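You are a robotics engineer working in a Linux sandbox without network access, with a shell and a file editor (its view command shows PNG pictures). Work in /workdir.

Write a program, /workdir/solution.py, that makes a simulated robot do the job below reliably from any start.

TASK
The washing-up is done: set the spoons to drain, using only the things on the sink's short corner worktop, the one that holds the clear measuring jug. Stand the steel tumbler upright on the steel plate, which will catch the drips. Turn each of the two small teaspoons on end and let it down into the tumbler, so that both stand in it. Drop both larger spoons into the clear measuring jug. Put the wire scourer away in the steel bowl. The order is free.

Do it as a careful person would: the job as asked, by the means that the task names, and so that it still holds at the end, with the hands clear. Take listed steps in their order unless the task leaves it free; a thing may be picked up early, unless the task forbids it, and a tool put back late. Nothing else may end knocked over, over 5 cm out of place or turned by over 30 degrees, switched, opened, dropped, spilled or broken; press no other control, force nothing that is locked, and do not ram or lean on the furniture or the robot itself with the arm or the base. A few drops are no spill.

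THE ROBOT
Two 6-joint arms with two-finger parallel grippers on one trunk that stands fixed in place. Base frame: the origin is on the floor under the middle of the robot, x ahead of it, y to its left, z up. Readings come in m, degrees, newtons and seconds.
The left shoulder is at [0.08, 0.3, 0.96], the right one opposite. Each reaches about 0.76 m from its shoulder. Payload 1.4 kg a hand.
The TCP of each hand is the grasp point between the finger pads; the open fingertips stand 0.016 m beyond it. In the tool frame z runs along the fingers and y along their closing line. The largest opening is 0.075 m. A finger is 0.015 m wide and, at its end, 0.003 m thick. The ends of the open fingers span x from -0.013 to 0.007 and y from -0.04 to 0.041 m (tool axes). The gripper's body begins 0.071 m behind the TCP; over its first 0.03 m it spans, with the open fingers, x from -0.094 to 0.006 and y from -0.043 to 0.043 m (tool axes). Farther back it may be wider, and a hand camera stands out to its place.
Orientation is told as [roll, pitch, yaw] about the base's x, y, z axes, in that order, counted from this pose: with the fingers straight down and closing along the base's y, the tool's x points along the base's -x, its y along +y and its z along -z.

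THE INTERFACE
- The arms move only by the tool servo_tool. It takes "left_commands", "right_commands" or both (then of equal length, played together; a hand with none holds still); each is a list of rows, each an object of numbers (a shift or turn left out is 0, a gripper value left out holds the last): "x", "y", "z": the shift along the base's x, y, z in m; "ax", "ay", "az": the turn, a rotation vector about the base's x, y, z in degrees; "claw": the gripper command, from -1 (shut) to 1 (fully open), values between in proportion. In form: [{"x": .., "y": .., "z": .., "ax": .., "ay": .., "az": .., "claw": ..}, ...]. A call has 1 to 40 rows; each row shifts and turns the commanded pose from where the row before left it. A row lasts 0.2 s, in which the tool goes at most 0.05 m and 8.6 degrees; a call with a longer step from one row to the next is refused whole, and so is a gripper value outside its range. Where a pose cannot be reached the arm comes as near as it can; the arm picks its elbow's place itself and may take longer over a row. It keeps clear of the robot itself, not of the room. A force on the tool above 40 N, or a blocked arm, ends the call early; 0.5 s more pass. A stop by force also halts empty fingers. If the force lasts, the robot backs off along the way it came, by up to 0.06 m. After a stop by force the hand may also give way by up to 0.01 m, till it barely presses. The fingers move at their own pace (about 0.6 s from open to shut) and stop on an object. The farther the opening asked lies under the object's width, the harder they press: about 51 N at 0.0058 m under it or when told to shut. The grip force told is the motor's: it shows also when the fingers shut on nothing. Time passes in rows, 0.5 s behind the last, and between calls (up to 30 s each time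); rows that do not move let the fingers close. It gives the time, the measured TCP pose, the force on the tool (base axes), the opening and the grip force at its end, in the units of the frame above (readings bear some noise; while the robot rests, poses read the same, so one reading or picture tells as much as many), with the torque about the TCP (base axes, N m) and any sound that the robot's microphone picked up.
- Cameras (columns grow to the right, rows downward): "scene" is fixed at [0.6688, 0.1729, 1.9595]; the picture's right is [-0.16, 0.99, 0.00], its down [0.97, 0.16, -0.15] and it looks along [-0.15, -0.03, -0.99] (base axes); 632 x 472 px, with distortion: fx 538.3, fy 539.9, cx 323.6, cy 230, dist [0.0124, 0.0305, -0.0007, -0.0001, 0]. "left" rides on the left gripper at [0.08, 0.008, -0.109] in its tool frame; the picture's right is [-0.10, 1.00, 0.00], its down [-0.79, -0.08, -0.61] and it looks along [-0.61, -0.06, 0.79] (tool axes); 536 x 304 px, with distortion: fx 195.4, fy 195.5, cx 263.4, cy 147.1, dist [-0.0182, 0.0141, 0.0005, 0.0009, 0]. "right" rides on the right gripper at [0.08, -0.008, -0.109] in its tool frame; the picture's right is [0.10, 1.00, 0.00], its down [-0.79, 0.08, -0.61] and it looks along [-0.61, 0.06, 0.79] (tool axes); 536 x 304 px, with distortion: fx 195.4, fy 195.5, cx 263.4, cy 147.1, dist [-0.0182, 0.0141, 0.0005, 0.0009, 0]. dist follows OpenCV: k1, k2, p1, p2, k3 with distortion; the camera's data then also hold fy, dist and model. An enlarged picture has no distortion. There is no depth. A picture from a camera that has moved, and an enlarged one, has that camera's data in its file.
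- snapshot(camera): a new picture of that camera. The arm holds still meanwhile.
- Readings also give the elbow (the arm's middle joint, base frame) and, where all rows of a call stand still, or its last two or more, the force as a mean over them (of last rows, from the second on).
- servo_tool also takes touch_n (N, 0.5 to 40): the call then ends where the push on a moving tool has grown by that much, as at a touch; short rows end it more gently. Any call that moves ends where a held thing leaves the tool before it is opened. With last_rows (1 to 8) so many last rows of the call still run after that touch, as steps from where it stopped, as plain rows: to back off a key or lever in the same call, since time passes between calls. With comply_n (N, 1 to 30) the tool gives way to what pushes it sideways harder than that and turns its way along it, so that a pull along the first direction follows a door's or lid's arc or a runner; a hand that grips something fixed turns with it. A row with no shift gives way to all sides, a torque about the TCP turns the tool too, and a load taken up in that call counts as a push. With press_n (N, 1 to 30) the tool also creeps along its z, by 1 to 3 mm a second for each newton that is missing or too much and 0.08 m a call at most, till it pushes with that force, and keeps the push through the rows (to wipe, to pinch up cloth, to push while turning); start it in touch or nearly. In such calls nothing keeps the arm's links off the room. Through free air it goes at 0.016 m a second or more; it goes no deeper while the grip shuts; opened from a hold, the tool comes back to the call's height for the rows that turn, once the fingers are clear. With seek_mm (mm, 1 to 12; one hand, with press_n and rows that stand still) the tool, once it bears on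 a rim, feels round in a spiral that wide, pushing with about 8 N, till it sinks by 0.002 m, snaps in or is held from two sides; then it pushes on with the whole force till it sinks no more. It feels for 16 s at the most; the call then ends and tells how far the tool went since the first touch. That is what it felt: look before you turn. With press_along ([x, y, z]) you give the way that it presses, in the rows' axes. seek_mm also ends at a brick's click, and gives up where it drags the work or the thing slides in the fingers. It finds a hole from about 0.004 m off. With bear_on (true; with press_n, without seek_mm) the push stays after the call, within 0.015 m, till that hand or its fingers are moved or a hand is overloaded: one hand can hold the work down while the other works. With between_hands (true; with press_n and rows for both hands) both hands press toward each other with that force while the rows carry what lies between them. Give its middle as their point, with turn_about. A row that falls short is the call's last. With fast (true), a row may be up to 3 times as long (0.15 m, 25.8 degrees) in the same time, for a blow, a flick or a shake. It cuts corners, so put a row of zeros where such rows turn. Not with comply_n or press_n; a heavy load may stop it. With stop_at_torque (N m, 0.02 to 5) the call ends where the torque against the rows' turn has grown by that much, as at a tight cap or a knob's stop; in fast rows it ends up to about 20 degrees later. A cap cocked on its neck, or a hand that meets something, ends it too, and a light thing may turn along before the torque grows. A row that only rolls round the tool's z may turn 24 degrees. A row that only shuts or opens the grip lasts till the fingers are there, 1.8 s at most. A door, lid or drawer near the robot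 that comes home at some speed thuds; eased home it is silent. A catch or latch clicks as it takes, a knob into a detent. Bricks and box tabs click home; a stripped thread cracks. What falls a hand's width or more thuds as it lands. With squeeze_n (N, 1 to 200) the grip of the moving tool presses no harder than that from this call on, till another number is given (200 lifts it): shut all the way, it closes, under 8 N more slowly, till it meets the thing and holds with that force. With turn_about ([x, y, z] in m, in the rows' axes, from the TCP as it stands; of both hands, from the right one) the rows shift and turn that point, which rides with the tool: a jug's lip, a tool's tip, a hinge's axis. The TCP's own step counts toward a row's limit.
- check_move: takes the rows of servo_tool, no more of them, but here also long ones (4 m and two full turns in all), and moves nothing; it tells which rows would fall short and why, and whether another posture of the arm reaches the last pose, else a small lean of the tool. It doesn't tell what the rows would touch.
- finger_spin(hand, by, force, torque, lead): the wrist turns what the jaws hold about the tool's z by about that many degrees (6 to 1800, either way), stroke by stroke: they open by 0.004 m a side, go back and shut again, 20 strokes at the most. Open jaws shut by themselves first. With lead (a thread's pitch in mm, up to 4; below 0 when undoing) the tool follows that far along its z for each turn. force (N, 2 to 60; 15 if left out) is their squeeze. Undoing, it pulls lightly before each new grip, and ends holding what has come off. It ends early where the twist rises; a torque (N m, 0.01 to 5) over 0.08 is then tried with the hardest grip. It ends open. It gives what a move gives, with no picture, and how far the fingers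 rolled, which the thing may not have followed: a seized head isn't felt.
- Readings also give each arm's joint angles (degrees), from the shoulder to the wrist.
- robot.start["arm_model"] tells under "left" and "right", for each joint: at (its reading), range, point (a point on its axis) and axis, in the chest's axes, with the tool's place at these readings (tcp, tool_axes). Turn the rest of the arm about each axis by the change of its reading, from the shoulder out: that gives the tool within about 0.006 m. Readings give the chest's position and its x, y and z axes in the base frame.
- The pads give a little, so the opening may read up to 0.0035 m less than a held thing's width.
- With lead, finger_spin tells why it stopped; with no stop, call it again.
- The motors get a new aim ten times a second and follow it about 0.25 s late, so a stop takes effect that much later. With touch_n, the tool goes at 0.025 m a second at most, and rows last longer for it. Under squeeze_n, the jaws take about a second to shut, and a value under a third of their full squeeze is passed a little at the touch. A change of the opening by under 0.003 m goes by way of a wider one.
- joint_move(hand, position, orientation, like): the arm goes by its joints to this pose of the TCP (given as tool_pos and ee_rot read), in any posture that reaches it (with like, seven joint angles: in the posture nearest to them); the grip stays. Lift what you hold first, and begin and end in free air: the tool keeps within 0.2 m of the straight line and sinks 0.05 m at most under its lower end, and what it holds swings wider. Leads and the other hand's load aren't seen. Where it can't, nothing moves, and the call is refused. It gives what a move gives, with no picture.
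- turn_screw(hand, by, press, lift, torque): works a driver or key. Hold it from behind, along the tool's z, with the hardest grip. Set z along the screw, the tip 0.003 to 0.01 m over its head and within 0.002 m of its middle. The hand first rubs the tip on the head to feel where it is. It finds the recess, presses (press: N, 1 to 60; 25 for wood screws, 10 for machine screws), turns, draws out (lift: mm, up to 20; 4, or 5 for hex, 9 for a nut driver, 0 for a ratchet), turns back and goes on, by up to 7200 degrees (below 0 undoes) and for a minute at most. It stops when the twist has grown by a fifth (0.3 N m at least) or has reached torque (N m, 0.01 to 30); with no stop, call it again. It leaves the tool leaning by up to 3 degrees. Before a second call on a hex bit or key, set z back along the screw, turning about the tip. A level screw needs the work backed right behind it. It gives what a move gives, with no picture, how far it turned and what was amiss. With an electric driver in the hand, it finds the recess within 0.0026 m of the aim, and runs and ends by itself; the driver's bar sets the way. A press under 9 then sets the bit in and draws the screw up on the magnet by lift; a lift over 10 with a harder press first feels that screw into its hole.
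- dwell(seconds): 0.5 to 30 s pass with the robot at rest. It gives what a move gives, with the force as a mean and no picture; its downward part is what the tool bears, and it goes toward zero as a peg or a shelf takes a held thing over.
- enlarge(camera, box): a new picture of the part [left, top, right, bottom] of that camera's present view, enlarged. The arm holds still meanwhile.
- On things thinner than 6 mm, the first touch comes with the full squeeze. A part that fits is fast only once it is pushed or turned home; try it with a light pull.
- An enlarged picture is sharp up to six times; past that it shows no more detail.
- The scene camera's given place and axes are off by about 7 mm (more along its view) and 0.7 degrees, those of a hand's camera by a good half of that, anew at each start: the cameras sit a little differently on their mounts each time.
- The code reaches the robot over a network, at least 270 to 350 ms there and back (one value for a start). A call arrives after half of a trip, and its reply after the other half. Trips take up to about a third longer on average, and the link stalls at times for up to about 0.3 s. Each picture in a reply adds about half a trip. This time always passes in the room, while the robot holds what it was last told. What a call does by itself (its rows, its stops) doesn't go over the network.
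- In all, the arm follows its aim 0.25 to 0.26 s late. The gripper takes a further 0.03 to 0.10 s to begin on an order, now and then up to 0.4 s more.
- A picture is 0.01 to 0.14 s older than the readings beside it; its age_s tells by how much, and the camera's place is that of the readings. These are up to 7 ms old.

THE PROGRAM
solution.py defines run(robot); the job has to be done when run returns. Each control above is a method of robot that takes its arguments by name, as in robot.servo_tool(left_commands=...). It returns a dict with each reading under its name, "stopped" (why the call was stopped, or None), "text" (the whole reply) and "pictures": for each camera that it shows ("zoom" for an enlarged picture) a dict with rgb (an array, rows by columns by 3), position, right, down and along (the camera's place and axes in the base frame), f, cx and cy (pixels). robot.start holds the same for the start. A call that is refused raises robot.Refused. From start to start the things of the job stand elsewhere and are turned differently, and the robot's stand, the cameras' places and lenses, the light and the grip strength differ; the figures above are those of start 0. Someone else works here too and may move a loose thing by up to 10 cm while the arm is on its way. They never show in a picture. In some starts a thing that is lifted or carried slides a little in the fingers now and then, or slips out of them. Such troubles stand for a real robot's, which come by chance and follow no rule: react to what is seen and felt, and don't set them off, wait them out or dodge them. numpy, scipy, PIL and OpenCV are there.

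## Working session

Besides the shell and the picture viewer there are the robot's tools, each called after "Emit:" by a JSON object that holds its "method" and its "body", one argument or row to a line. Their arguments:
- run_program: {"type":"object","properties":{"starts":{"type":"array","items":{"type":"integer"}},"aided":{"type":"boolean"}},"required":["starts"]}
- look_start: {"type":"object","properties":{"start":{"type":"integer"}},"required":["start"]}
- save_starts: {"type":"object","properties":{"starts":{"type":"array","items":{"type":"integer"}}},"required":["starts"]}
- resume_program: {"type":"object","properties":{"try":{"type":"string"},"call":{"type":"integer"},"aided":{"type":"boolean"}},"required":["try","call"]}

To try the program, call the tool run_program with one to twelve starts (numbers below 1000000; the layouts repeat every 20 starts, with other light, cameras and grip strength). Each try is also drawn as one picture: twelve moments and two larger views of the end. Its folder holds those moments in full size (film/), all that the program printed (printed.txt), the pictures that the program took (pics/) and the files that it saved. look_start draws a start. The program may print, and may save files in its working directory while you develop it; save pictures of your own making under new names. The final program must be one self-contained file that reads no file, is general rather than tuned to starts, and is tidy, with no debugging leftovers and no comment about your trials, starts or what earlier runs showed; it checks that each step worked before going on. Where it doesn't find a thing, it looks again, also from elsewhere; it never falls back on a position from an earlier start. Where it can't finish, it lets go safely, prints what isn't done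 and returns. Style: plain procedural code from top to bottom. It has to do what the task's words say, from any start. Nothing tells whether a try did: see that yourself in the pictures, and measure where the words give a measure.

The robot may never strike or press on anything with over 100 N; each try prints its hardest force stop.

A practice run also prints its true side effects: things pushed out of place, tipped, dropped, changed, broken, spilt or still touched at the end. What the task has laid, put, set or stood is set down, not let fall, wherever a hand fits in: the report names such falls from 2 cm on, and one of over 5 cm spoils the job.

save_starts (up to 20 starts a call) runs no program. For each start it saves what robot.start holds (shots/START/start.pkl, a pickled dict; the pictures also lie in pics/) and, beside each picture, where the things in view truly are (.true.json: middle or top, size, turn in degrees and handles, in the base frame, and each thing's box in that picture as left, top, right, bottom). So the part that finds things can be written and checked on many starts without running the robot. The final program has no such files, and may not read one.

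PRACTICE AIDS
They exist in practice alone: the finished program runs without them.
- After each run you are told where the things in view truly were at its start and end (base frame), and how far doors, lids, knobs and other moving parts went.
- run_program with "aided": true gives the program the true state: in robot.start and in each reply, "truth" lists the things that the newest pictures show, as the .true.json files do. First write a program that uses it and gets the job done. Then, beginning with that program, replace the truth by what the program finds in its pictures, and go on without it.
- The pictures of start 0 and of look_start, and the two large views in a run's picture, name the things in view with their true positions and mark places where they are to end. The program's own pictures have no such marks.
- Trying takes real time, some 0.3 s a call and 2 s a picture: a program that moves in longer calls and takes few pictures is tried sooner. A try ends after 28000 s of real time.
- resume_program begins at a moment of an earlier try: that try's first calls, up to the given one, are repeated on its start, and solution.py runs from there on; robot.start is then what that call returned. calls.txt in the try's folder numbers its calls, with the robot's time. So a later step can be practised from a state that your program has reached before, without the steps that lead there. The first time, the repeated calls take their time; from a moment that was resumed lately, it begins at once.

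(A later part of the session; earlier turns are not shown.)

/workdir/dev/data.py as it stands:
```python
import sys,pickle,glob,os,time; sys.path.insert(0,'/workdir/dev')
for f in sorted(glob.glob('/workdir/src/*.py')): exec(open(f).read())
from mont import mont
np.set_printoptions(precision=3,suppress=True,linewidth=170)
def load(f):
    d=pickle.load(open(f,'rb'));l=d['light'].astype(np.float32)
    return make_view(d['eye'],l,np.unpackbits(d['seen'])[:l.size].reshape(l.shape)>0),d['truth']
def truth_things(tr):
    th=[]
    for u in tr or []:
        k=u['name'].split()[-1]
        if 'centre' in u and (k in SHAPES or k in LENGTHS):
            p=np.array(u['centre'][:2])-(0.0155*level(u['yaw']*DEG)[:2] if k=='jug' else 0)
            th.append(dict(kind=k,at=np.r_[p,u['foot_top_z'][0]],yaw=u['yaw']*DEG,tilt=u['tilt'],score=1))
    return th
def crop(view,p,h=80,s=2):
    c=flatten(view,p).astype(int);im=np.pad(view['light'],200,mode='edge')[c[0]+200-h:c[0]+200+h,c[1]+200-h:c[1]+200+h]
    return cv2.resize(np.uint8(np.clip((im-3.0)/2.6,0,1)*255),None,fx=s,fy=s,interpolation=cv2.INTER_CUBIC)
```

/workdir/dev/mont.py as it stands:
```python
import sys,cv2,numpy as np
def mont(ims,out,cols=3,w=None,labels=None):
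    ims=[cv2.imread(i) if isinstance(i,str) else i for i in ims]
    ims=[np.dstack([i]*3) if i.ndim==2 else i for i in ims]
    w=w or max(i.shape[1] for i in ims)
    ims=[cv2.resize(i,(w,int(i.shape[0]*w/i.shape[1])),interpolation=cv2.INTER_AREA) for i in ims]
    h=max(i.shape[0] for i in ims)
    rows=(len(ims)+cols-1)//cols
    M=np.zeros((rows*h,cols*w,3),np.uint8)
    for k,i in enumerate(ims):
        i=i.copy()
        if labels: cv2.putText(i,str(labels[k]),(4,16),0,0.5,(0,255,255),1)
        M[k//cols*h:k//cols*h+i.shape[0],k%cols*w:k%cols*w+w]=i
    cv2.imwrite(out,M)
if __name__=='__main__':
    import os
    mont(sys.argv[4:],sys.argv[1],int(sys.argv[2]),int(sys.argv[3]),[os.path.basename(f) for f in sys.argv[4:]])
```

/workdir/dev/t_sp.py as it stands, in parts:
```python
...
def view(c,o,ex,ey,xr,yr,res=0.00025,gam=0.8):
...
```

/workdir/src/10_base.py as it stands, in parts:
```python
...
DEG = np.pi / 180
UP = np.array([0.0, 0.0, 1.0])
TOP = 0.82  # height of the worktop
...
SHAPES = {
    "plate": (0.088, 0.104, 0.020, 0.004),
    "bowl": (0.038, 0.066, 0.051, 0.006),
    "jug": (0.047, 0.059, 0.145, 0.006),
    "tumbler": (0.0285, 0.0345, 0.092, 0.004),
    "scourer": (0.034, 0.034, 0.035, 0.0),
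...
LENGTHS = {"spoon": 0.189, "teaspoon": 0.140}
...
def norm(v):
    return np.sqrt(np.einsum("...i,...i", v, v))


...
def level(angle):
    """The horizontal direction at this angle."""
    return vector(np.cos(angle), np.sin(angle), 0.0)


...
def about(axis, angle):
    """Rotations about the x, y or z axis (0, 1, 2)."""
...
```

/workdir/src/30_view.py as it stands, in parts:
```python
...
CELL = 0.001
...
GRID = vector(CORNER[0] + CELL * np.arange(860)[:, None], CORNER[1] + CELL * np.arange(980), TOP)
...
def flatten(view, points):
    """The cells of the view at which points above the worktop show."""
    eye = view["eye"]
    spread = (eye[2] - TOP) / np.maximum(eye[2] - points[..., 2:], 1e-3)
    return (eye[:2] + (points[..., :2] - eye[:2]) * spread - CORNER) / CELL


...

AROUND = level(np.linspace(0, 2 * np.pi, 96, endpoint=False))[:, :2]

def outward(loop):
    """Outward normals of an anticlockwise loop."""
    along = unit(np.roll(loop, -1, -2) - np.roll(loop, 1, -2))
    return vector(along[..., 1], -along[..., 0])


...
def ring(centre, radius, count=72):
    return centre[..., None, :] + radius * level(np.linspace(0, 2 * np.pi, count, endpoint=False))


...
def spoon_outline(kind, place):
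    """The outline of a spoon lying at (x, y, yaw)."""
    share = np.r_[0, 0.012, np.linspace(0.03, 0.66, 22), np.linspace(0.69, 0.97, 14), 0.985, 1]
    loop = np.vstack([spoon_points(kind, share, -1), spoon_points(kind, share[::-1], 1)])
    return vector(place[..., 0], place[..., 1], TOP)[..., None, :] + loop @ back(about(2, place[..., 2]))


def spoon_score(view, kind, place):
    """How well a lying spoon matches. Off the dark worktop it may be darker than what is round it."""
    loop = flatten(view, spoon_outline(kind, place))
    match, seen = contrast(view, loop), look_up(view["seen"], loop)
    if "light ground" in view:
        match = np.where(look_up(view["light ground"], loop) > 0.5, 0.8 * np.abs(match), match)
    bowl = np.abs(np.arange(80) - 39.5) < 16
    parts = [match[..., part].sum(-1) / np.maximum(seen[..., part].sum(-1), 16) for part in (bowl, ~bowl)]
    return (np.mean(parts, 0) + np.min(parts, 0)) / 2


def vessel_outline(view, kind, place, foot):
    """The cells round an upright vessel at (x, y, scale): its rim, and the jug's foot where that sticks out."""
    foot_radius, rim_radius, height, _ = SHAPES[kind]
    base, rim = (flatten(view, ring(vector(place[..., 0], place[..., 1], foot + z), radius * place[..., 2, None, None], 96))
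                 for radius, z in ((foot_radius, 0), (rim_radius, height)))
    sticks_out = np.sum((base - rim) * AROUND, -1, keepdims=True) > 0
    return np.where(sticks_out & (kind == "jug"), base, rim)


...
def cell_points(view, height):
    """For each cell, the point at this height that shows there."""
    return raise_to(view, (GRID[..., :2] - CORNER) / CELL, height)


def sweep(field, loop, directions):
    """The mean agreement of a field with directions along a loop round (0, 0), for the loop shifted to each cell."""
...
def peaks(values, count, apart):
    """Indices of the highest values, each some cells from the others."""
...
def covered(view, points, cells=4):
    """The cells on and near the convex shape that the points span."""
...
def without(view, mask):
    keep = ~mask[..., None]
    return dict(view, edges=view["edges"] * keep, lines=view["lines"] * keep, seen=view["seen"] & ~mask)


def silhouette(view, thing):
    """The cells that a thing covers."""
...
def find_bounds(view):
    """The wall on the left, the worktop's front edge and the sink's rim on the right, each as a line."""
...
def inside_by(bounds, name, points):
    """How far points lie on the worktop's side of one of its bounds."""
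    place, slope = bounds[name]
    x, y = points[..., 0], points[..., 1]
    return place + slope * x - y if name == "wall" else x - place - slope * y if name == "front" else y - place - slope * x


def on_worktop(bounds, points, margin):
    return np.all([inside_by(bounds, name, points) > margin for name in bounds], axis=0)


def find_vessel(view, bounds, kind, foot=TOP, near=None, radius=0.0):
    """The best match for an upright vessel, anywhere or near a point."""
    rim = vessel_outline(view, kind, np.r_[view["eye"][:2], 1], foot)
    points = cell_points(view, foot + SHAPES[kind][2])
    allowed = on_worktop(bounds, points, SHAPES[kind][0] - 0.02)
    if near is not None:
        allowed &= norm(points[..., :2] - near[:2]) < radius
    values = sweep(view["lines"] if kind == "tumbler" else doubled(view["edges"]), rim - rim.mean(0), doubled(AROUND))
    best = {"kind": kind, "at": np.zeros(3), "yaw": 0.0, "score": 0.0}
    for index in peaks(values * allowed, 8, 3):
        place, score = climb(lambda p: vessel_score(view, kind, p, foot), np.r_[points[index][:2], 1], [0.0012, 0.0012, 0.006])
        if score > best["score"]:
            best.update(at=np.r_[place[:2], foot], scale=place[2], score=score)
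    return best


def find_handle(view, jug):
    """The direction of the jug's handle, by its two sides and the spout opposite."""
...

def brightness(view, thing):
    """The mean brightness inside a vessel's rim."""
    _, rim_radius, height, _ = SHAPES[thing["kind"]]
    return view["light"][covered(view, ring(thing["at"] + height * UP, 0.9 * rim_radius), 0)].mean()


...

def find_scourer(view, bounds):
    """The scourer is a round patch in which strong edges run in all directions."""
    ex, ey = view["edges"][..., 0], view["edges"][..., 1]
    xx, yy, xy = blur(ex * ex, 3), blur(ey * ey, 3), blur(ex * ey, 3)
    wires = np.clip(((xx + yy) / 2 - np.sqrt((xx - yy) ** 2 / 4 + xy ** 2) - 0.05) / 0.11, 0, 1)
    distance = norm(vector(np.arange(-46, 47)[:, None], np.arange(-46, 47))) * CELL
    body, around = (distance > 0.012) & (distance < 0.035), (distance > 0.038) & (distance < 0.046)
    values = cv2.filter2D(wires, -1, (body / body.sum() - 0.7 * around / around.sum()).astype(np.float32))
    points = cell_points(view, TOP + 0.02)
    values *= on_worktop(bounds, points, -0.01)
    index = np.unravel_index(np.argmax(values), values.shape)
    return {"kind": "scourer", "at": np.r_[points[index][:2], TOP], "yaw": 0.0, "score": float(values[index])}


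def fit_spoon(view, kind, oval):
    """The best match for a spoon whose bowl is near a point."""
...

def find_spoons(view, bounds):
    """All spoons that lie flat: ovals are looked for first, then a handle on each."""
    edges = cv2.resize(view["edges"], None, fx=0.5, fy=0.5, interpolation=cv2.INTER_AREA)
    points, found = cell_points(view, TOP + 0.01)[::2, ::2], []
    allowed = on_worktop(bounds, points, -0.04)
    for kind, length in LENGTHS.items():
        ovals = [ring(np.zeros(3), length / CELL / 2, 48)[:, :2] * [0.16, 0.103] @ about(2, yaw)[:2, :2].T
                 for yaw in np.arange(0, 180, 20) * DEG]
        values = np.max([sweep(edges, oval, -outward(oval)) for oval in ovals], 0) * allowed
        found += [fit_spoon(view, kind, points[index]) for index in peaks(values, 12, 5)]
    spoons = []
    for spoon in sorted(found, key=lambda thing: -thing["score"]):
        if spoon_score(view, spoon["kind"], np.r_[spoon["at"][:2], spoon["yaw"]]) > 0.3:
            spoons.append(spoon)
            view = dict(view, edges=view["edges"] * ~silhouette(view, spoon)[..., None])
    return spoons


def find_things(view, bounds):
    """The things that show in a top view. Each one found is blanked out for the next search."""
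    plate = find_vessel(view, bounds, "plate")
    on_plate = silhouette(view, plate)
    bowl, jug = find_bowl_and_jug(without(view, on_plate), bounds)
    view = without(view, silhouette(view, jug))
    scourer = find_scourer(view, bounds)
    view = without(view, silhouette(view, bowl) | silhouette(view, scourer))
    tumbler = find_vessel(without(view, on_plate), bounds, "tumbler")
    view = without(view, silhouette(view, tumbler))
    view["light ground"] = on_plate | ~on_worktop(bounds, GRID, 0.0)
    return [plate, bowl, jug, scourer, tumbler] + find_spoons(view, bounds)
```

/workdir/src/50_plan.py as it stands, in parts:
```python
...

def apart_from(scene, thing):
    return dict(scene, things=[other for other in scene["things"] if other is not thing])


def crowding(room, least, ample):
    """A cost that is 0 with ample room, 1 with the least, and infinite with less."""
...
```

View /workdir/view/a.png

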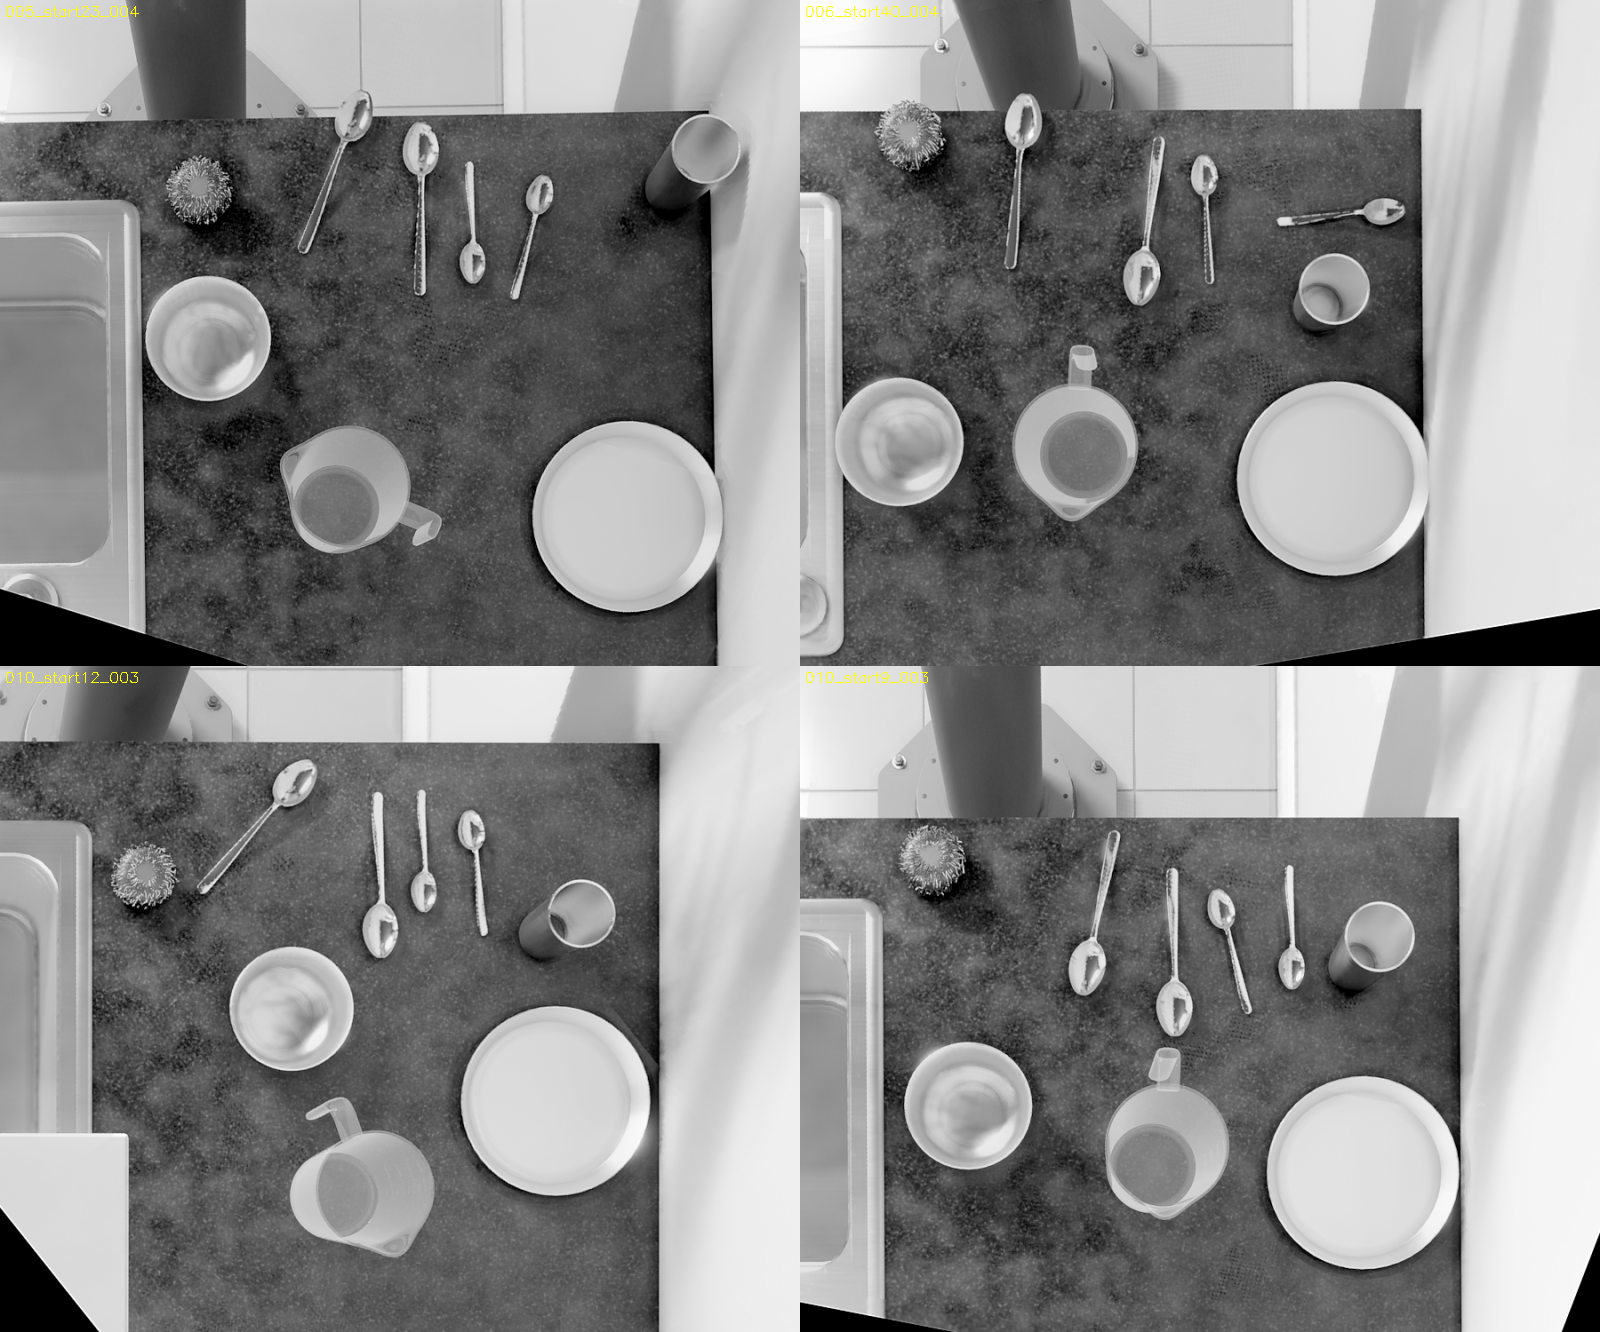

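```bash
cd /workdir && python3 - <<'EOF'
v='src/30_view.py'
s=open(v).read()
def sub(a,b,n=1):
    global s
    assert s.count(a)==n,(a,s.count(a)); s=s.replace(a,b)
sub("[0.0012, 0.0012, 0.006])","[0.0012, 0.0012, 0.012])")
i=s.index('def brightness');j=s.index('def find_scourer')
s=s[:i]+'''def find_bowl(view, bounds):
    """The rims of bowl and jug look equally wide from above, but the bowl's is sharper and its inside brighter."""
    def likeness(thing):
        inside = covered(view, ring(thing["at"] + SHAPES["bowl"][2] * UP, 0.9 * SHAPES["bowl"][1]), 0)
        return thing["score"] + 0.5 * view["light"][inside].mean() if thing["score"] > LEAST_SCORES["bowl"] else 0

    first = find_vessel(view, bounds, "bowl")
    return max(first, find_vessel(without(view, silhouette(view, first)), bounds, "bowl"), key=likeness)


'''+s[j:]
i=s.index('def find_things')
s=s[:i]+'''def things_of(scene, *kinds):
    return [thing for thing in scene["things"] if thing["kind"] in kinds]


def apart_from(scene, thing):
    return dict(scene, things=[other for other in scene["things"] if other is not thing])


def unexplained(view, scene, *spared):
    """The view with the known things blanked out, but for some kinds."""
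    masks = [silhouette(view, thing) for thing in scene["things"] if thing["kind"] not in spared]
    return without(view, np.any(masks, 0)) if masks else view


def lacking(scene):
    """The kinds of which a thing is neither seen nor known to be put away."""
    return [kind for kind in LEAST_SCORES
            if len(things_of(scene, kind)) + scene["put away"].get(kind, 0) < (2 if kind in LENGTHS else 1)]


def find_things(view, scene):
    """Adds the things that a top view shows and the scene lacks."""
    bounds = scene["bounds"]
    for kind in [kind for kind in SHAPES if kind in lacking(scene)]:
        rest = unexplained(view, scene, *{"scourer": ("plate", "bowl"), "tumbler": ("plate",)}.get(kind, ()))
        thing = (find_scourer(rest, bounds) if kind == "scourer" else find_bowl(rest, bounds) if kind == "bowl"
                 else find_vessel(rest, bounds, kind))
        if thing["score"] > LEAST_SCORES[kind]:
            scene["things"].append(thing)
    rest = dict(unexplained(view, scene, "plate"), light_ground=~on_worktop(bounds, GRID, 0.0))
    for plate in things_of(scene, "plate"):
        rest["light_ground"] |= silhouette(view, plate)
    for spoon in find_spoons(rest, bounds):
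        if len(things_of(scene, spoon["kind"])) < 2:
            scene["things"].append(spoon)
'''
s=s.replace('"light ground"','"light_ground"')
sub('''            best.update(at=np.r_[place[:2], foot], scale=place[2], score=score)
''','''            best.update(at=np.r_[place[:2], foot], scale=place[2], score=score)
    if kind == "jug":
        best["yaw"] = find_handle(view, best)
''')
sub('''AROUND = level''','''LEAST_SCORES = {"plate": 0.5, "bowl": 0.5, "jug": 0.42, "scourer": 0.4, "tumbler": 0.48, "spoon": 0.3, "teaspoon": 0.3}
AROUND = level''')
sub('''np.r_[spoon["at"][:2], spoon["yaw"]]) > 0.3:''','''np.r_[spoon["at"][:2], spoon["yaw"]]) > LEAST_SCORES[spoon["kind"]]:''')
open(v,'w').write(s)
p='src/50_plan.py';s=open(p).read()
sub('''def apart_from(scene, thing):
    return dict(scene, things=[other for other in scene["things"] if other is not thing])


''','')
open(p,'w').write(s)
EOF
cat > dev/t_all.py <<'EOF'
exec(open('dev/data.py').read())
ims=[];lab=[]
part=int(os.environ.get('PART',-1))
for n,f in enumerate(sorted(glob.glob('dev/data/*'))):
    if len(sys.argv)>1 and not any(a in f for a in sys.argv[1:]): continue
    if part>=0 and n%2!=part: continue
    v,tr=load(f);th=truth_things(tr);b=find_bounds(v);t0=time.time()
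    scene={'bounds':b,'things':[],'put away':{}};find_things(v,scene);found=scene['things'];o=f[9:-4];off=found[0]['at']-[t for t in th if t['kind']=='plate'][0]['at']
    for t in found:
        c=[u for u in th if u['kind']==t['kind']];u=min(c,key=lambda u:norm((u['at']+off-t['at'])[:2]));e=norm((u['at']+off-t['at'])[:2])
        o+=f" {t['kind'][:3]} {t['score']:.2f}"+(f"/{t['scale']*1000-1000:.0f}" if 'scale' in t else '')
        if e>0.015: o+=f"!{e*1000:.0f}"+'['+','.join(f"{inside_by(b,k,t['at'])*1000:.0f}" for k in b)+']'
        if t['kind']=='jug':
            d=((t['yaw']-u['yaw'])/DEG+180)%360-180
            if abs(d)>12: o+=f' yaw!{d:.0f}'
    n=sum(u['kind'] in LENGTHS and u['at'][2]<0.823 and abs(u['tilt'])%180<20 for u in th)
    print(o,'| lying',n,'%.1fs'%(time.time()-t0),flush=True)
    if len(sys.argv)>1: ims.append(np.dstack([np.uint8(np.clip((v['light']-3)/2.6,0,1)*255)[50:800,50:950]]*3));lab.append(f[9:-4])
if ims: mont(ims,'view/a.png',2,800,lab)
EOF
PART=0 python3 dev/t_all.py > /tmp/a1.txt & PART=1 python3 dev/t_all.py > /tmp/a2.txt; wait; sort /tmp/a1.txt /tmp/a2.txt
```

```text
005_start20_004 pla 0.85/12 bow 0.87/24 jug 0.71/24 tum 0.96/3 sco 0.56 spo 0.82 tea 0.79 tea 0.78 spo 0.70 | lying 4 5.3s
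005_start23_004 pla 0.88/15 bow 0.89/21 jug 0.69/30 tum 0.88/6 sco 0.51 tea 0.84 tea 0.73 spo 0.69 spo 0.53 | lying 4 5.6s
005_start27_004 pla 0.91/9 bow 0.90/24 jug 0.74/27 tum 0.97/-9 sco 0.51 tea 0.85 tea 0.82 spo 0.81 spo 0.79 | lying 4 5.2s
005_start33_004 pla 0.88/3 bow 0.90/12 jug 0.72/24 tum 0.96/-9 sco 0.57 tea 0.85 spo 0.83 spo 0.77 tea 0.73 | lying 4 5.1s
006_start40_004 pla 0.84/30 bow 0.86/42 jug 0.73/42 tum 0.96/21 sco 0.51 tea 0.73 spo 0.73 tea 0.69 spo 0.61 | lying 4 5.1s
007_start41_004 pla 0.90/21 bow 0.90/27 jug 0.69/36 tum 0.95/0 sco 0.53 tea 0.82 spo 0.80 tea 0.78 spo 0.71 | lying 4 5.1s
007_start42_004 pla 0.90/27 bow 0.88/36 jug 0.70/33 tum 0.96/18 sco 0.55 tea 0.84 tea 0.83 spo 0.79 spo 0.68 | lying 4 5.1s
008_start1_003 pla 0.91/12 bow 0.91/18 jug 0.68/33 tum 0.96/-3 sco 0.54 spo 0.84 tea 0.83 tea 0.82 spo 0.75 | lying 4 5.1s
008_start1_154 pla 0.89/12 bow 0.91/18 jug 0.66/30 yaw!113 tum 0.74/0 sco 0.69 spo 0.77 tea 0.68 tea 0.35!585[706,592,-65] spo 0.32!166[362,-28,277] | lying 2 4.9s
009_start0_003 pla 0.85/0 bow 0.88/9 jug 0.72/9 tum 0.96/-15 sco 0.65 spo 0.83 tea 0.80 tea 0.78 spo 0.72 | lying 4 5.2s
009_start0_186 pla 0.85/0 bow 0.88/9 jug 0.72/9 tum 0.75/-12 sco 0.66 tea 0.37!620[705,590,-70] tea 0.37!679[702,97,-67] | lying 0 4.8s
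009_start2_003 pla 0.91/3 bow 0.89/18 jug 0.73/15 tum 0.96/-12 sco 0.54 tea 0.84 tea 0.82 spo 0.82 spo 0.76 | lying 4 4.3s
009_start2_145 pla 0.91/3 bow 0.89/18 jug 0.73/15 tum 0.73/-15 sco 0.66 tea 0.82 tea 0.58!112[256,177,380] | lying 1 4.6s
009_start3_003 pla 0.87/12 bow 0.89/27 jug 0.70/33 tum 0.89/6 sco 0.51 tea 0.84 tea 0.70 spo 0.68 spo 0.59 | lying 4 4.9s
009_start3_134 pla 0.87/12 bow 0.90/27 jug 0.67/33 tum 0.89/6 sco 0.68 tea 0.80 tea 0.75 | lying 2 4.5s
009_start4_003 pla 0.92/12 bow 0.91/27 jug 0.67/27 tum 0.82/-3 sco 0.53 tea 0.84 tea 0.73 spo 0.71 spo 0.71 | lying 4 5.2s
009_start4_152 pla 0.92/12 bow 0.91/27 jug 0.65/27 tum 0.82/-3 sco 0.61 spo 0.66 tea 0.62 tea 0.37!494[708,609,-65] | lying 2 4.8s
009_start5_003 pla 0.90/18 bow 0.87/27 jug 0.73/36 tum 0.94/3 sco 0.60 tea 0.81 spo 0.78 tea 0.76 spo 0.74 | lying 4 4.4s
009_start5_167 pla 0.91/18 bow 0.87/27 jug 0.69/36 tum 0.57/6 sco 0.67 tea 0.36!627[713,98,-70] tea 0.33!546[650,529,-7] | lying 0 4.9s
009_start6_003 pla 0.88/6 bow 0.90/21 jug 0.71/18 tum 0.93/-18 sco 0.57 tea 0.83 spo 0.82 spo 0.80 tea 0.76 | lying 4 4.0s
009_start6_189 pla 0.88/6 bow 0.90/21 jug 0.71/12 tum 0.66/-6 sco 0.66 tea 0.37!599[650,165,-12] tea 0.35!598[513,-11,123] | lying 0 5.2s
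009_start7_003 pla 0.92/9 bow 0.91/9 jug 0.74/18 tum 0.96/-9 sco 0.49 tea 0.83 tea 0.80 spo 0.80 spo 0.79 | lying 4 5.1s
009_start7_161 pla 0.92/9 bow 0.91/12 jug 0.72/18 tum 0.66/-3 sco 0.72 tea 0.34!622[705,590,-67] tea 0.34!632[701,92,-66] | lying 0 5.2s
009_start8_003 pla 0.91/3 bow 0.89/12 jug 0.66/18 tum 0.92/-9 sco 0.63 tea 0.81 tea 0.81 spo 0.81 spo 0.66 | lying 4 5.1s
009_start8_172 pla 0.91/3 bow 0.89/12 jug 0.67/15 tum 0.76/-12 sco 0.62 spo 0.36!451[726,107,-91] tea 0.34!599[703,590,-68] spo 0.32!288[644,309,-9] | lying 0 4.9s
010_start10_003 pla 0.90/0 bow 0.84/9 jug 0.68/9 tum 0.93/-9 sco 0.58 tea 0.82 spo 0.78 tea 0.76 spo 0.71 | lying 4 4.6s
010_start10_187 pla 0.90/0 bow 0.84/9 jug 0.67/12 tum 0.53/-12 sco 0.63 tea 0.68 tea 0.34!455[702,96,-67] | lying 1 4.7s
010_start11_003 pla 0.90/0 bow 0.90/12 jug 0.69/21 tum 0.96/-12 sco 0.55 tea 0.85 tea 0.85 spo 0.78 spo 0.73 | lying 4 5.1s
010_start11_185 pla 0.91/3 bow 0.90/12 jug 0.67/21 tum 0.61/-6 sco 0.65 spo 0.37!432[569,-11,65] spo 0.33!339[649,184,-15] | lying 0 4.8s
010_start12_003 pla 0.90/9 bow 0.90/21 jug 0.70/36 tum 0.96/-6 sco 0.56 tea 0.84 spo 0.81 tea 0.72 spo 0.70 | lying 4 5.1s
010_start12_162 pla 0.90/9 bow 0.90/21 jug 0.70/36 tum 0.57/-3 sco 0.66 spo 0.35!437[654,183,-16] tea 0.31!117[12,403,626] | lying 0 5.1s
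010_start13_003 pla 0.88/6 bow 0.90/21 jug 0.73/18 tum 0.96/-3 sco 0.61 tea 0.84 spo 0.79 spo 0.73 tea 0.71 | lying 4 5.0s
010_start13_170 pla 0.88/6 bow 0.90/21 jug 0.72/18 tum 0.51/-18 sco 0.68 tea 0.71 tea 0.38!579[651,162,-13] | lying 1 4.9s
010_start14_003 pla 0.90/3 bow 0.89/21 jug 0.72/27 tum 0.93/-18 sco 0.58 tea 0.84 tea 0.82 spo 0.80 spo 0.76 | lying 4 5.1s
010_start14_157 pla 0.90/3 bow 0.89/21 jug 0.71/27 tum 0.64/3 sco 0.65 tea 0.34!587[704,593,-68] tea 0.33!115[8,486,628] | lying 0 5.0s
010_start15_003 pla 0.92/-3 bow 0.91/6 jug 0.73/3 tum 0.94/-9 sco 0.55 tea 0.85 spo 0.83 spo 0.81 tea 0.73 | lying 4 5.3s
010_start15_165 pla 0.92/-3 bow 0.91/6 jug 0.73/9 tum 0.62/-12 sco 0.66 spo 0.31!435[723,592,-90] | lying 0 5.3s
010_start16_003 pla 0.90/15 bow 0.77/24 jug 0.66/42 tum 0.95/0 sco 0.54 tea 0.83 tea 0.79 spo 0.75 spo 0.65 | lying 4 5.5s
010_start16_182 pla 0.90/15 bow 0.77/27 jug 0.63/42 tum 0.61/9 sco 0.60 tea 0.38!634[708,597,-65] tea 0.37!641[710,92,-67] | lying 0 4.9s
010_start17_003 pla 0.92/15 bow 0.85/27 jug 0.73/33 tum 0.97/6 sco 0.55 spo 0.81 tea 0.74 tea 0.73 spo 0.67 | lying 4 4.8s
010_start17_188 pla 0.92/15 bow 0.84/27 jug 0.74/33 tum 0.84/0 sco 0.61 tea 0.36!607[710,594,-69] tea 0.36!685[708,93,-64] spo 0.32!311[651,309,-9] | lying 0 4.3s
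010_start18_003 pla 0.92/12 bow 0.91/21 jug 0.74/27 tum 0.97/0 sco 0.56 spo 0.83 tea 0.82 tea 0.81 spo 0.79 | lying 4 4.4s
010_start19_003 pla 0.92/0 bow 0.91/9 jug 0.71/12 tum 0.91/-15 sco 0.55 tea 0.83 spo 0.82 tea 0.80 spo 0.78 | lying 4 5.2s
010_start19_164 pla 0.92/0 bow 0.91/9 jug 0.70/15 tum 0.78/-15 sco 0.71 spo 0.76 tea 0.38!550[698,597,-65] tea 0.38!547[648,161,-13] | lying 1 5.3s
010_start9_003 pla 0.91/24 bow 0.89/39 jug 0.68/42 tum 0.96/12 sco 0.46 tea 0.85 spo 0.81 spo 0.80 tea 0.73 | lying 4 5.3s
010_start9_177 pla 0.91/24 bow 0.89/39 jug 0.67/27 tum 0.73/9 sco 0.61 spo 0.81 tea 0.36!593[662,167,-13] | lying 1 5.5s
```

```bash
cd /workdir && cat > dev/t_s2.py <<'EOF'
exec(open('dev/data.py').read())
v,tr=load('dev/data/009_start2_145.pkl');th=truth_things(tr);b=find_bounds(v)
print([(u['kind'],u['at'],u['yaw']/DEG,u['tilt']) for u in th if u['kind'] in LENGTHS])
scene={'bounds':b,'things':[],'put away':{}};find_things(v,scene)
ims=[]
for t in things_of(scene,'teaspoon'):
    for k in LENGTHS:
        f=fit_spoon(v,k,t['at']+0.34*0.14*level(t['yaw']));print(f)
        im=np.dstack([crop(v,t['at'],120,3)]*3);c=flatten(v,t['at']).astype(int)
        for p in flatten(v,spoon_outline(k,np.r_[f['at'][:2],f['yaw']])): cv2.circle(im,tuple(((p-c+120.5)*3)[::-1].astype(int).tolist()),1,(0,0,255),-1)
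        ims.append(im)
mont(ims,'view/a.png',2,720,None)
EOF
python3 dev/t_s2.py
```

```text
[('teaspoon', array([0.41 , 0.305, 0.82 ]), -4.0, 0), ('teaspoon', array([0.634, 0.37 , 0.809]), 29.000000000000004, 155), ('spoon', array([0.489, 0.239, 0.817]), 4.0, 177), ('spoon', array([0.793, 0.087, 0.822]), -18.0, 54)]
{'kind': 'spoon', 'at': array([0.464, 0.227, 0.82 ]), 'yaw': np.float64(1.6602444509596062), 'score': 0.14138363113519298}
{'kind': 'teaspoon', 'at': array([0.41 , 0.295, 0.82 ]), 'yaw': np.float64(6.222098783359785), 'score': 0.824839974891473}
{'kind': 'spoon', 'at': array([0.492, 0.204, 0.82 ]), 'yaw': np.float64(0.41015237421866746), 'score': 0.22714142264233012}
{'kind': 'teaspoon', 'at': array([0.504, 0.23 , 0.82 ]), 'yaw': np.float64(-0.008726646259971648), 'score': 0.5803773302319226}
```

View /workdir/view/a.png

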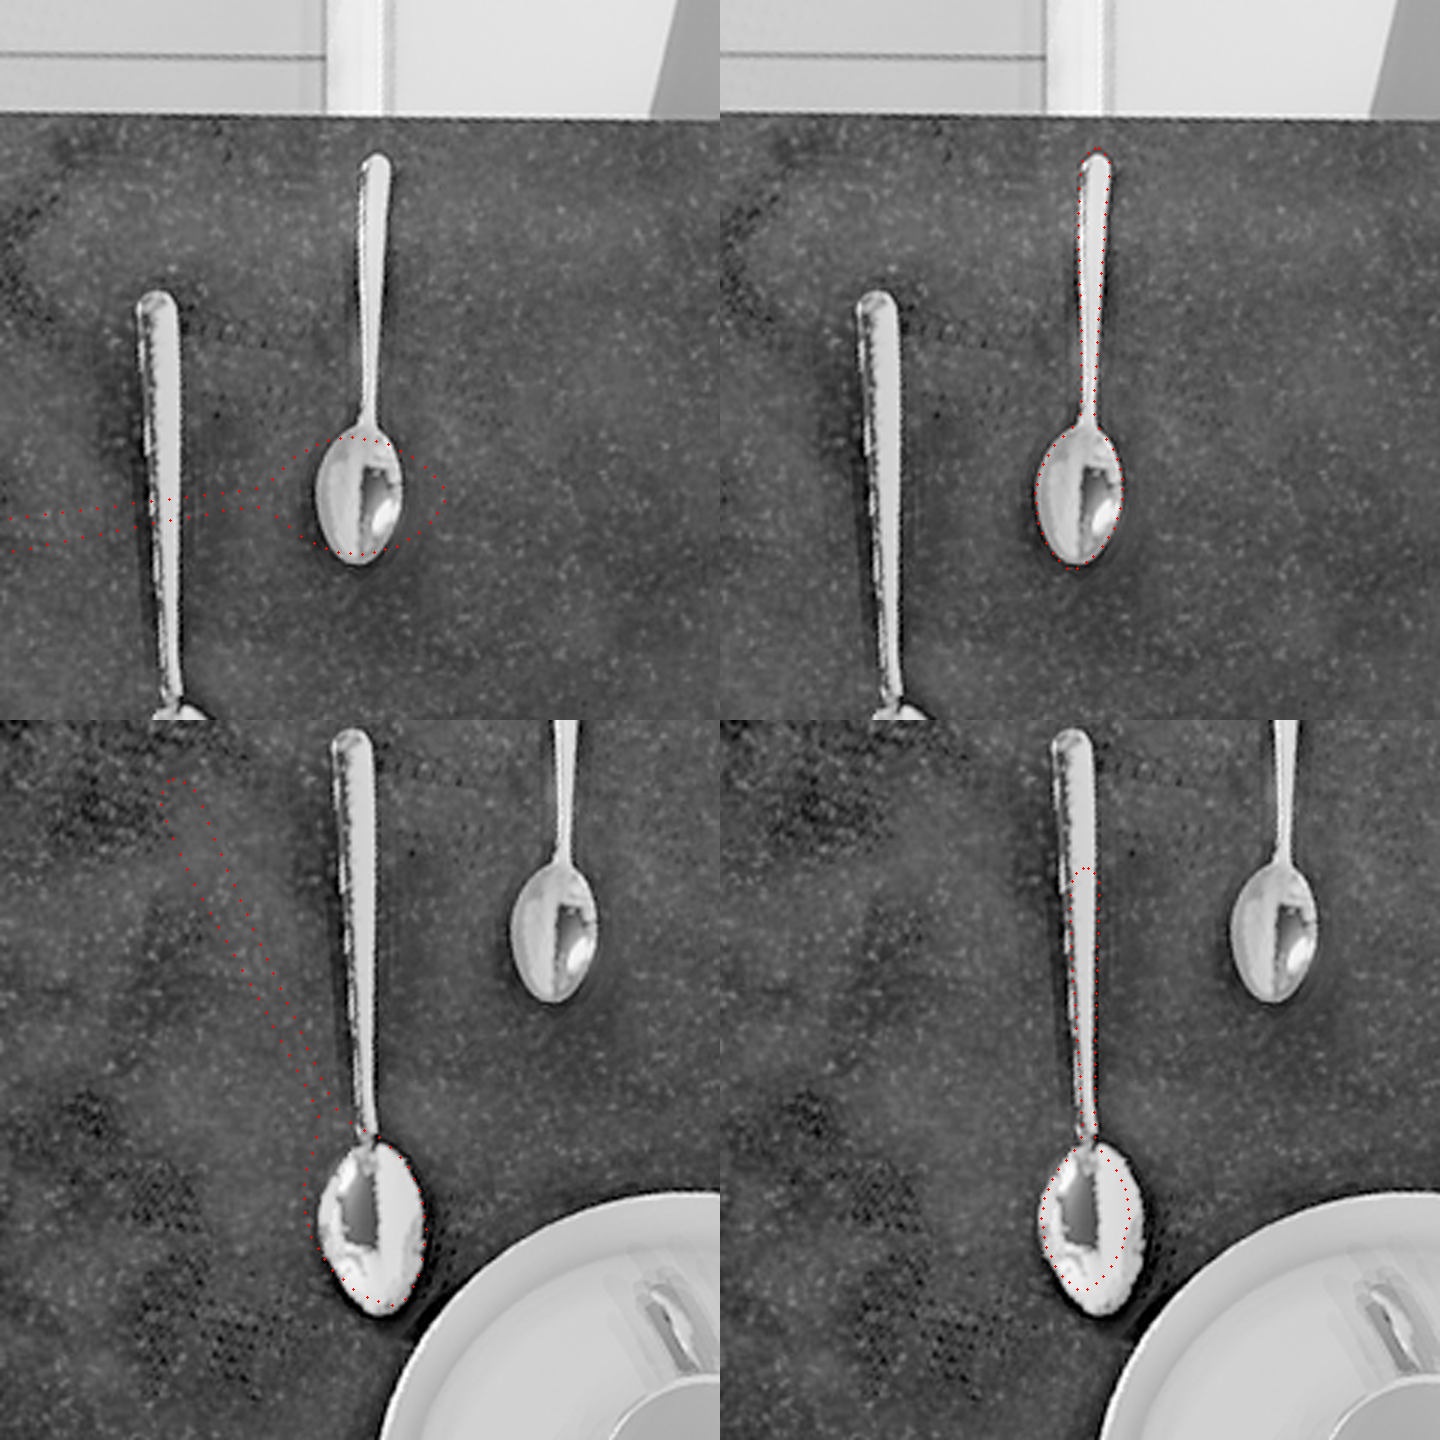

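```bash
cd /workdir && python3 - <<'EOF'
v='src/30_view.py'
s=open(v).read()
def sub(a,b,n=1):
    global s
    assert s.count(a)==n,(a,s.count(a)); s=s.replace(a,b)
i=s.index('def find_spoons');j=s.index('def things_of')
s=s[:i]+'''def find_spoons(view, bounds, kind):
    """The spoons of a kind that lie flat, best first: ovals are looked for, then a handle on each."""
    edges = cv2.resize(view["edges"], None, fx=0.5, fy=0.5, interpolation=cv2.INTER_AREA)
    points = cell_points(view, TOP + 0.01)[::2, ::2]
    ovals = [AROUND[::2] * [0.08, 0.0515] * LENGTHS[kind] / CELL @ about(2, yaw)[:2, :2].T
             for yaw in np.arange(0, 180, 20) * DEG]
    values = np.max([sweep(edges, oval, -outward(oval)) for oval in ovals], 0) * on_worktop(bounds, points, -0.04)
    found, spoons = [fit_spoon(view, kind, points[index]) for index in peaks(values, 12, 5)], []
    for spoon in sorted(found, key=lambda thing: -thing["score"]):
        score = spoon_score(view, kind, np.r_[spoon["at"][:2], spoon["yaw"]])
        if score > LEAST_SCORES[kind] and on_worktop(bounds, spoon["at"], 0.014):
            spoons.append(spoon)
            view = dict(view, edges=view["edges"] * ~silhouette(view, spoon)[..., None])
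    return spoons


'''+s[j:]
i=s.index('    rest = dict(unexplained(view, scene, "plate"), light_ground')
s=s[:i]+'''    light_ground = np.any([~on_worktop(bounds, GRID, 0.0)] + [silhouette(view, plate) for plate in things_of(scene, "plate")], 0)
    for kind in LENGTHS:
        rest = dict(unexplained(view, scene, "plate"), light_ground=light_ground)
        scene["things"] += find_spoons(rest, bounds, kind)[:2 - len(things_of(scene, kind))]
'''
sub('"spoon": 0.3, "teaspoon": 0.3}','"spoon": 0.2, "teaspoon": 0.2}')
sub('''radius * place[..., 2, None, None], 96))
                 for radius, z in ((foot_radius, 0), (rim_radius, height)))''','''radius * place[..., 2, None, None], 96))
                 for radius, z in ((foot_radius, 0), (rim_radius, height)))''')
open(v,'w').write(s)
v='src/10_base.py';s=open(v).read()
sub('(0.088, 0.104,','(0.088, 0.105,');sub('(0.038, 0.066,','(0.038, 0.067,');sub('(0.047, 0.059,','(0.048, 0.0605,')
open(v,'w').write(s)
EOF
cat > dev/t_sp2.py <<'EOF'
exec(open('dev/data.py').read())
part=int(os.environ.get('PART',-1));out=[]
for n,f in enumerate(sorted(glob.glob('dev/data/*'))):
    if part>=0 and n%2!=part: continue
    v,tr=load(f);th=truth_things(tr);b=find_bounds(v)
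    scene={'bounds':b,'things':[],'put away':{}};LEAST_SCORES.update(spoon=2,teaspoon=2);fs=find_spoons;find_spoons=lambda *a:[];find_things(v,scene);find_spoons=fs
    off=scene['things'][0]['at']-[t for t in th if t['kind']=='plate'][0]['at'];LEAST_SCORES.update(spoon=.2,teaspoon=.2)
    lg=~on_worktop(b,GRID,0.0)|silhouette(v,scene['things'][0]);o=f[9:-4]
    for k in LENGTHS:
        for t in find_spoons(dict(unexplained(v,scene,'plate'),light_ground=lg),b,k):
            u=min(th,key=lambda u:norm((u['at']+off-t['at'])[:2]));e=norm((u['at']+off-t['at'])[:2])
            if u['kind']==k and e<0.015:
                scene['things'].append(t)
                if t['score']<0.6: o+=f" ok {k} {t['score']:.2f}"
            elif t['score']>0.24: o+=f" FALSE {k} {t['score']:.2f} on {u['kind']} {e*1000:.0f}"
    if 'FALSE' in o or 'ok' in o: print(o,flush=True)
EOF
PART=0 python3 dev/t_sp2.py > /tmp/a1.txt & PART=1 python3 dev/t_sp2.py > /tmp/a2.txt; wait; sort /tmp/a1.txt /tmp/a2.txt
```

```text
005_start23_004 ok spoon 0.53 FALSE teaspoon 0.26 on plate 87
005_start27_004 FALSE spoon 0.24 on plate 109 FALSE teaspoon 0.29 on plate 109
005_start33_004 FALSE teaspoon 0.25 on plate 91
006_start40_004 FALSE teaspoon 0.27 on spoon 40
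007_start41_004 FALSE spoon 0.33 on teaspoon 52 FALSE teaspoon 0.27 on plate 88
007_start42_004 FALSE spoon 0.25 on teaspoon 111 FALSE teaspoon 0.27 on plate 89
008_start1_003 FALSE spoon 0.30 on teaspoon 56 FALSE teaspoon 0.25 on plate 87
009_start2_003 FALSE spoon 0.25 on teaspoon 112 FALSE teaspoon 0.25 on plate 90
009_start2_145 FALSE spoon 0.34 on tumbler 93 FALSE teaspoon 0.58 on spoon 14 FALSE teaspoon 0.26 on teaspoon 68
009_start3_003 ok spoon 0.59 FALSE spoon 0.28 on teaspoon 15 FALSE teaspoon 0.26 on plate 86
009_start3_134 FALSE teaspoon 0.25 on plate 92
009_start4_003 FALSE spoon 0.27 on teaspoon 54 FALSE teaspoon 0.27 on plate 86
009_start4_152 FALSE spoon 0.34 on teaspoon 16 FALSE teaspoon 0.27 on plate 86
009_start5_003 FALSE spoon 0.33 on teaspoon 18 FALSE teaspoon 0.29 on plate 87
009_start6_003 FALSE teaspoon 0.27 on plate 91
009_start6_189 FALSE spoon 0.24 on jug 364
009_start7_003 FALSE spoon 0.35 on teaspoon 17 FALSE teaspoon 0.30 on plate 87
009_start8_003 FALSE spoon 0.26 on teaspoon 14
010_start11_003 FALSE spoon 0.28 on teaspoon 16 FALSE teaspoon 0.26 on plate 86
010_start12_003 FALSE spoon 0.26 on teaspoon 18 FALSE teaspoon 0.31 on plate 111
010_start12_162 FALSE spoon 0.25 on teaspoon 99
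010_start13_003 FALSE teaspoon 0.30 on plate 92
010_start13_170 FALSE spoon 0.29 on teaspoon 9
010_start14_003 FALSE spoon 0.34 on teaspoon 14 FALSE spoon 0.31 on teaspoon 23 FALSE spoon 0.25 on plate 89 FALSE teaspoon 0.27 on plate 98
010_start14_157 FALSE teaspoon 0.26 on plate 91
010_start15_003 FALSE teaspoon 0.32 on plate 106
010_start16_003 FALSE spoon 0.33 on teaspoon 17 FALSE teaspoon 0.29 on plate 87
010_start16_182 FALSE spoon 0.26 on bowl 70 FALSE spoon 0.24 on teaspoon 76 FALSE teaspoon 0.27 on teaspoon 71
010_start9_003 FALSE spoon 0.30 on teaspoon 21
```

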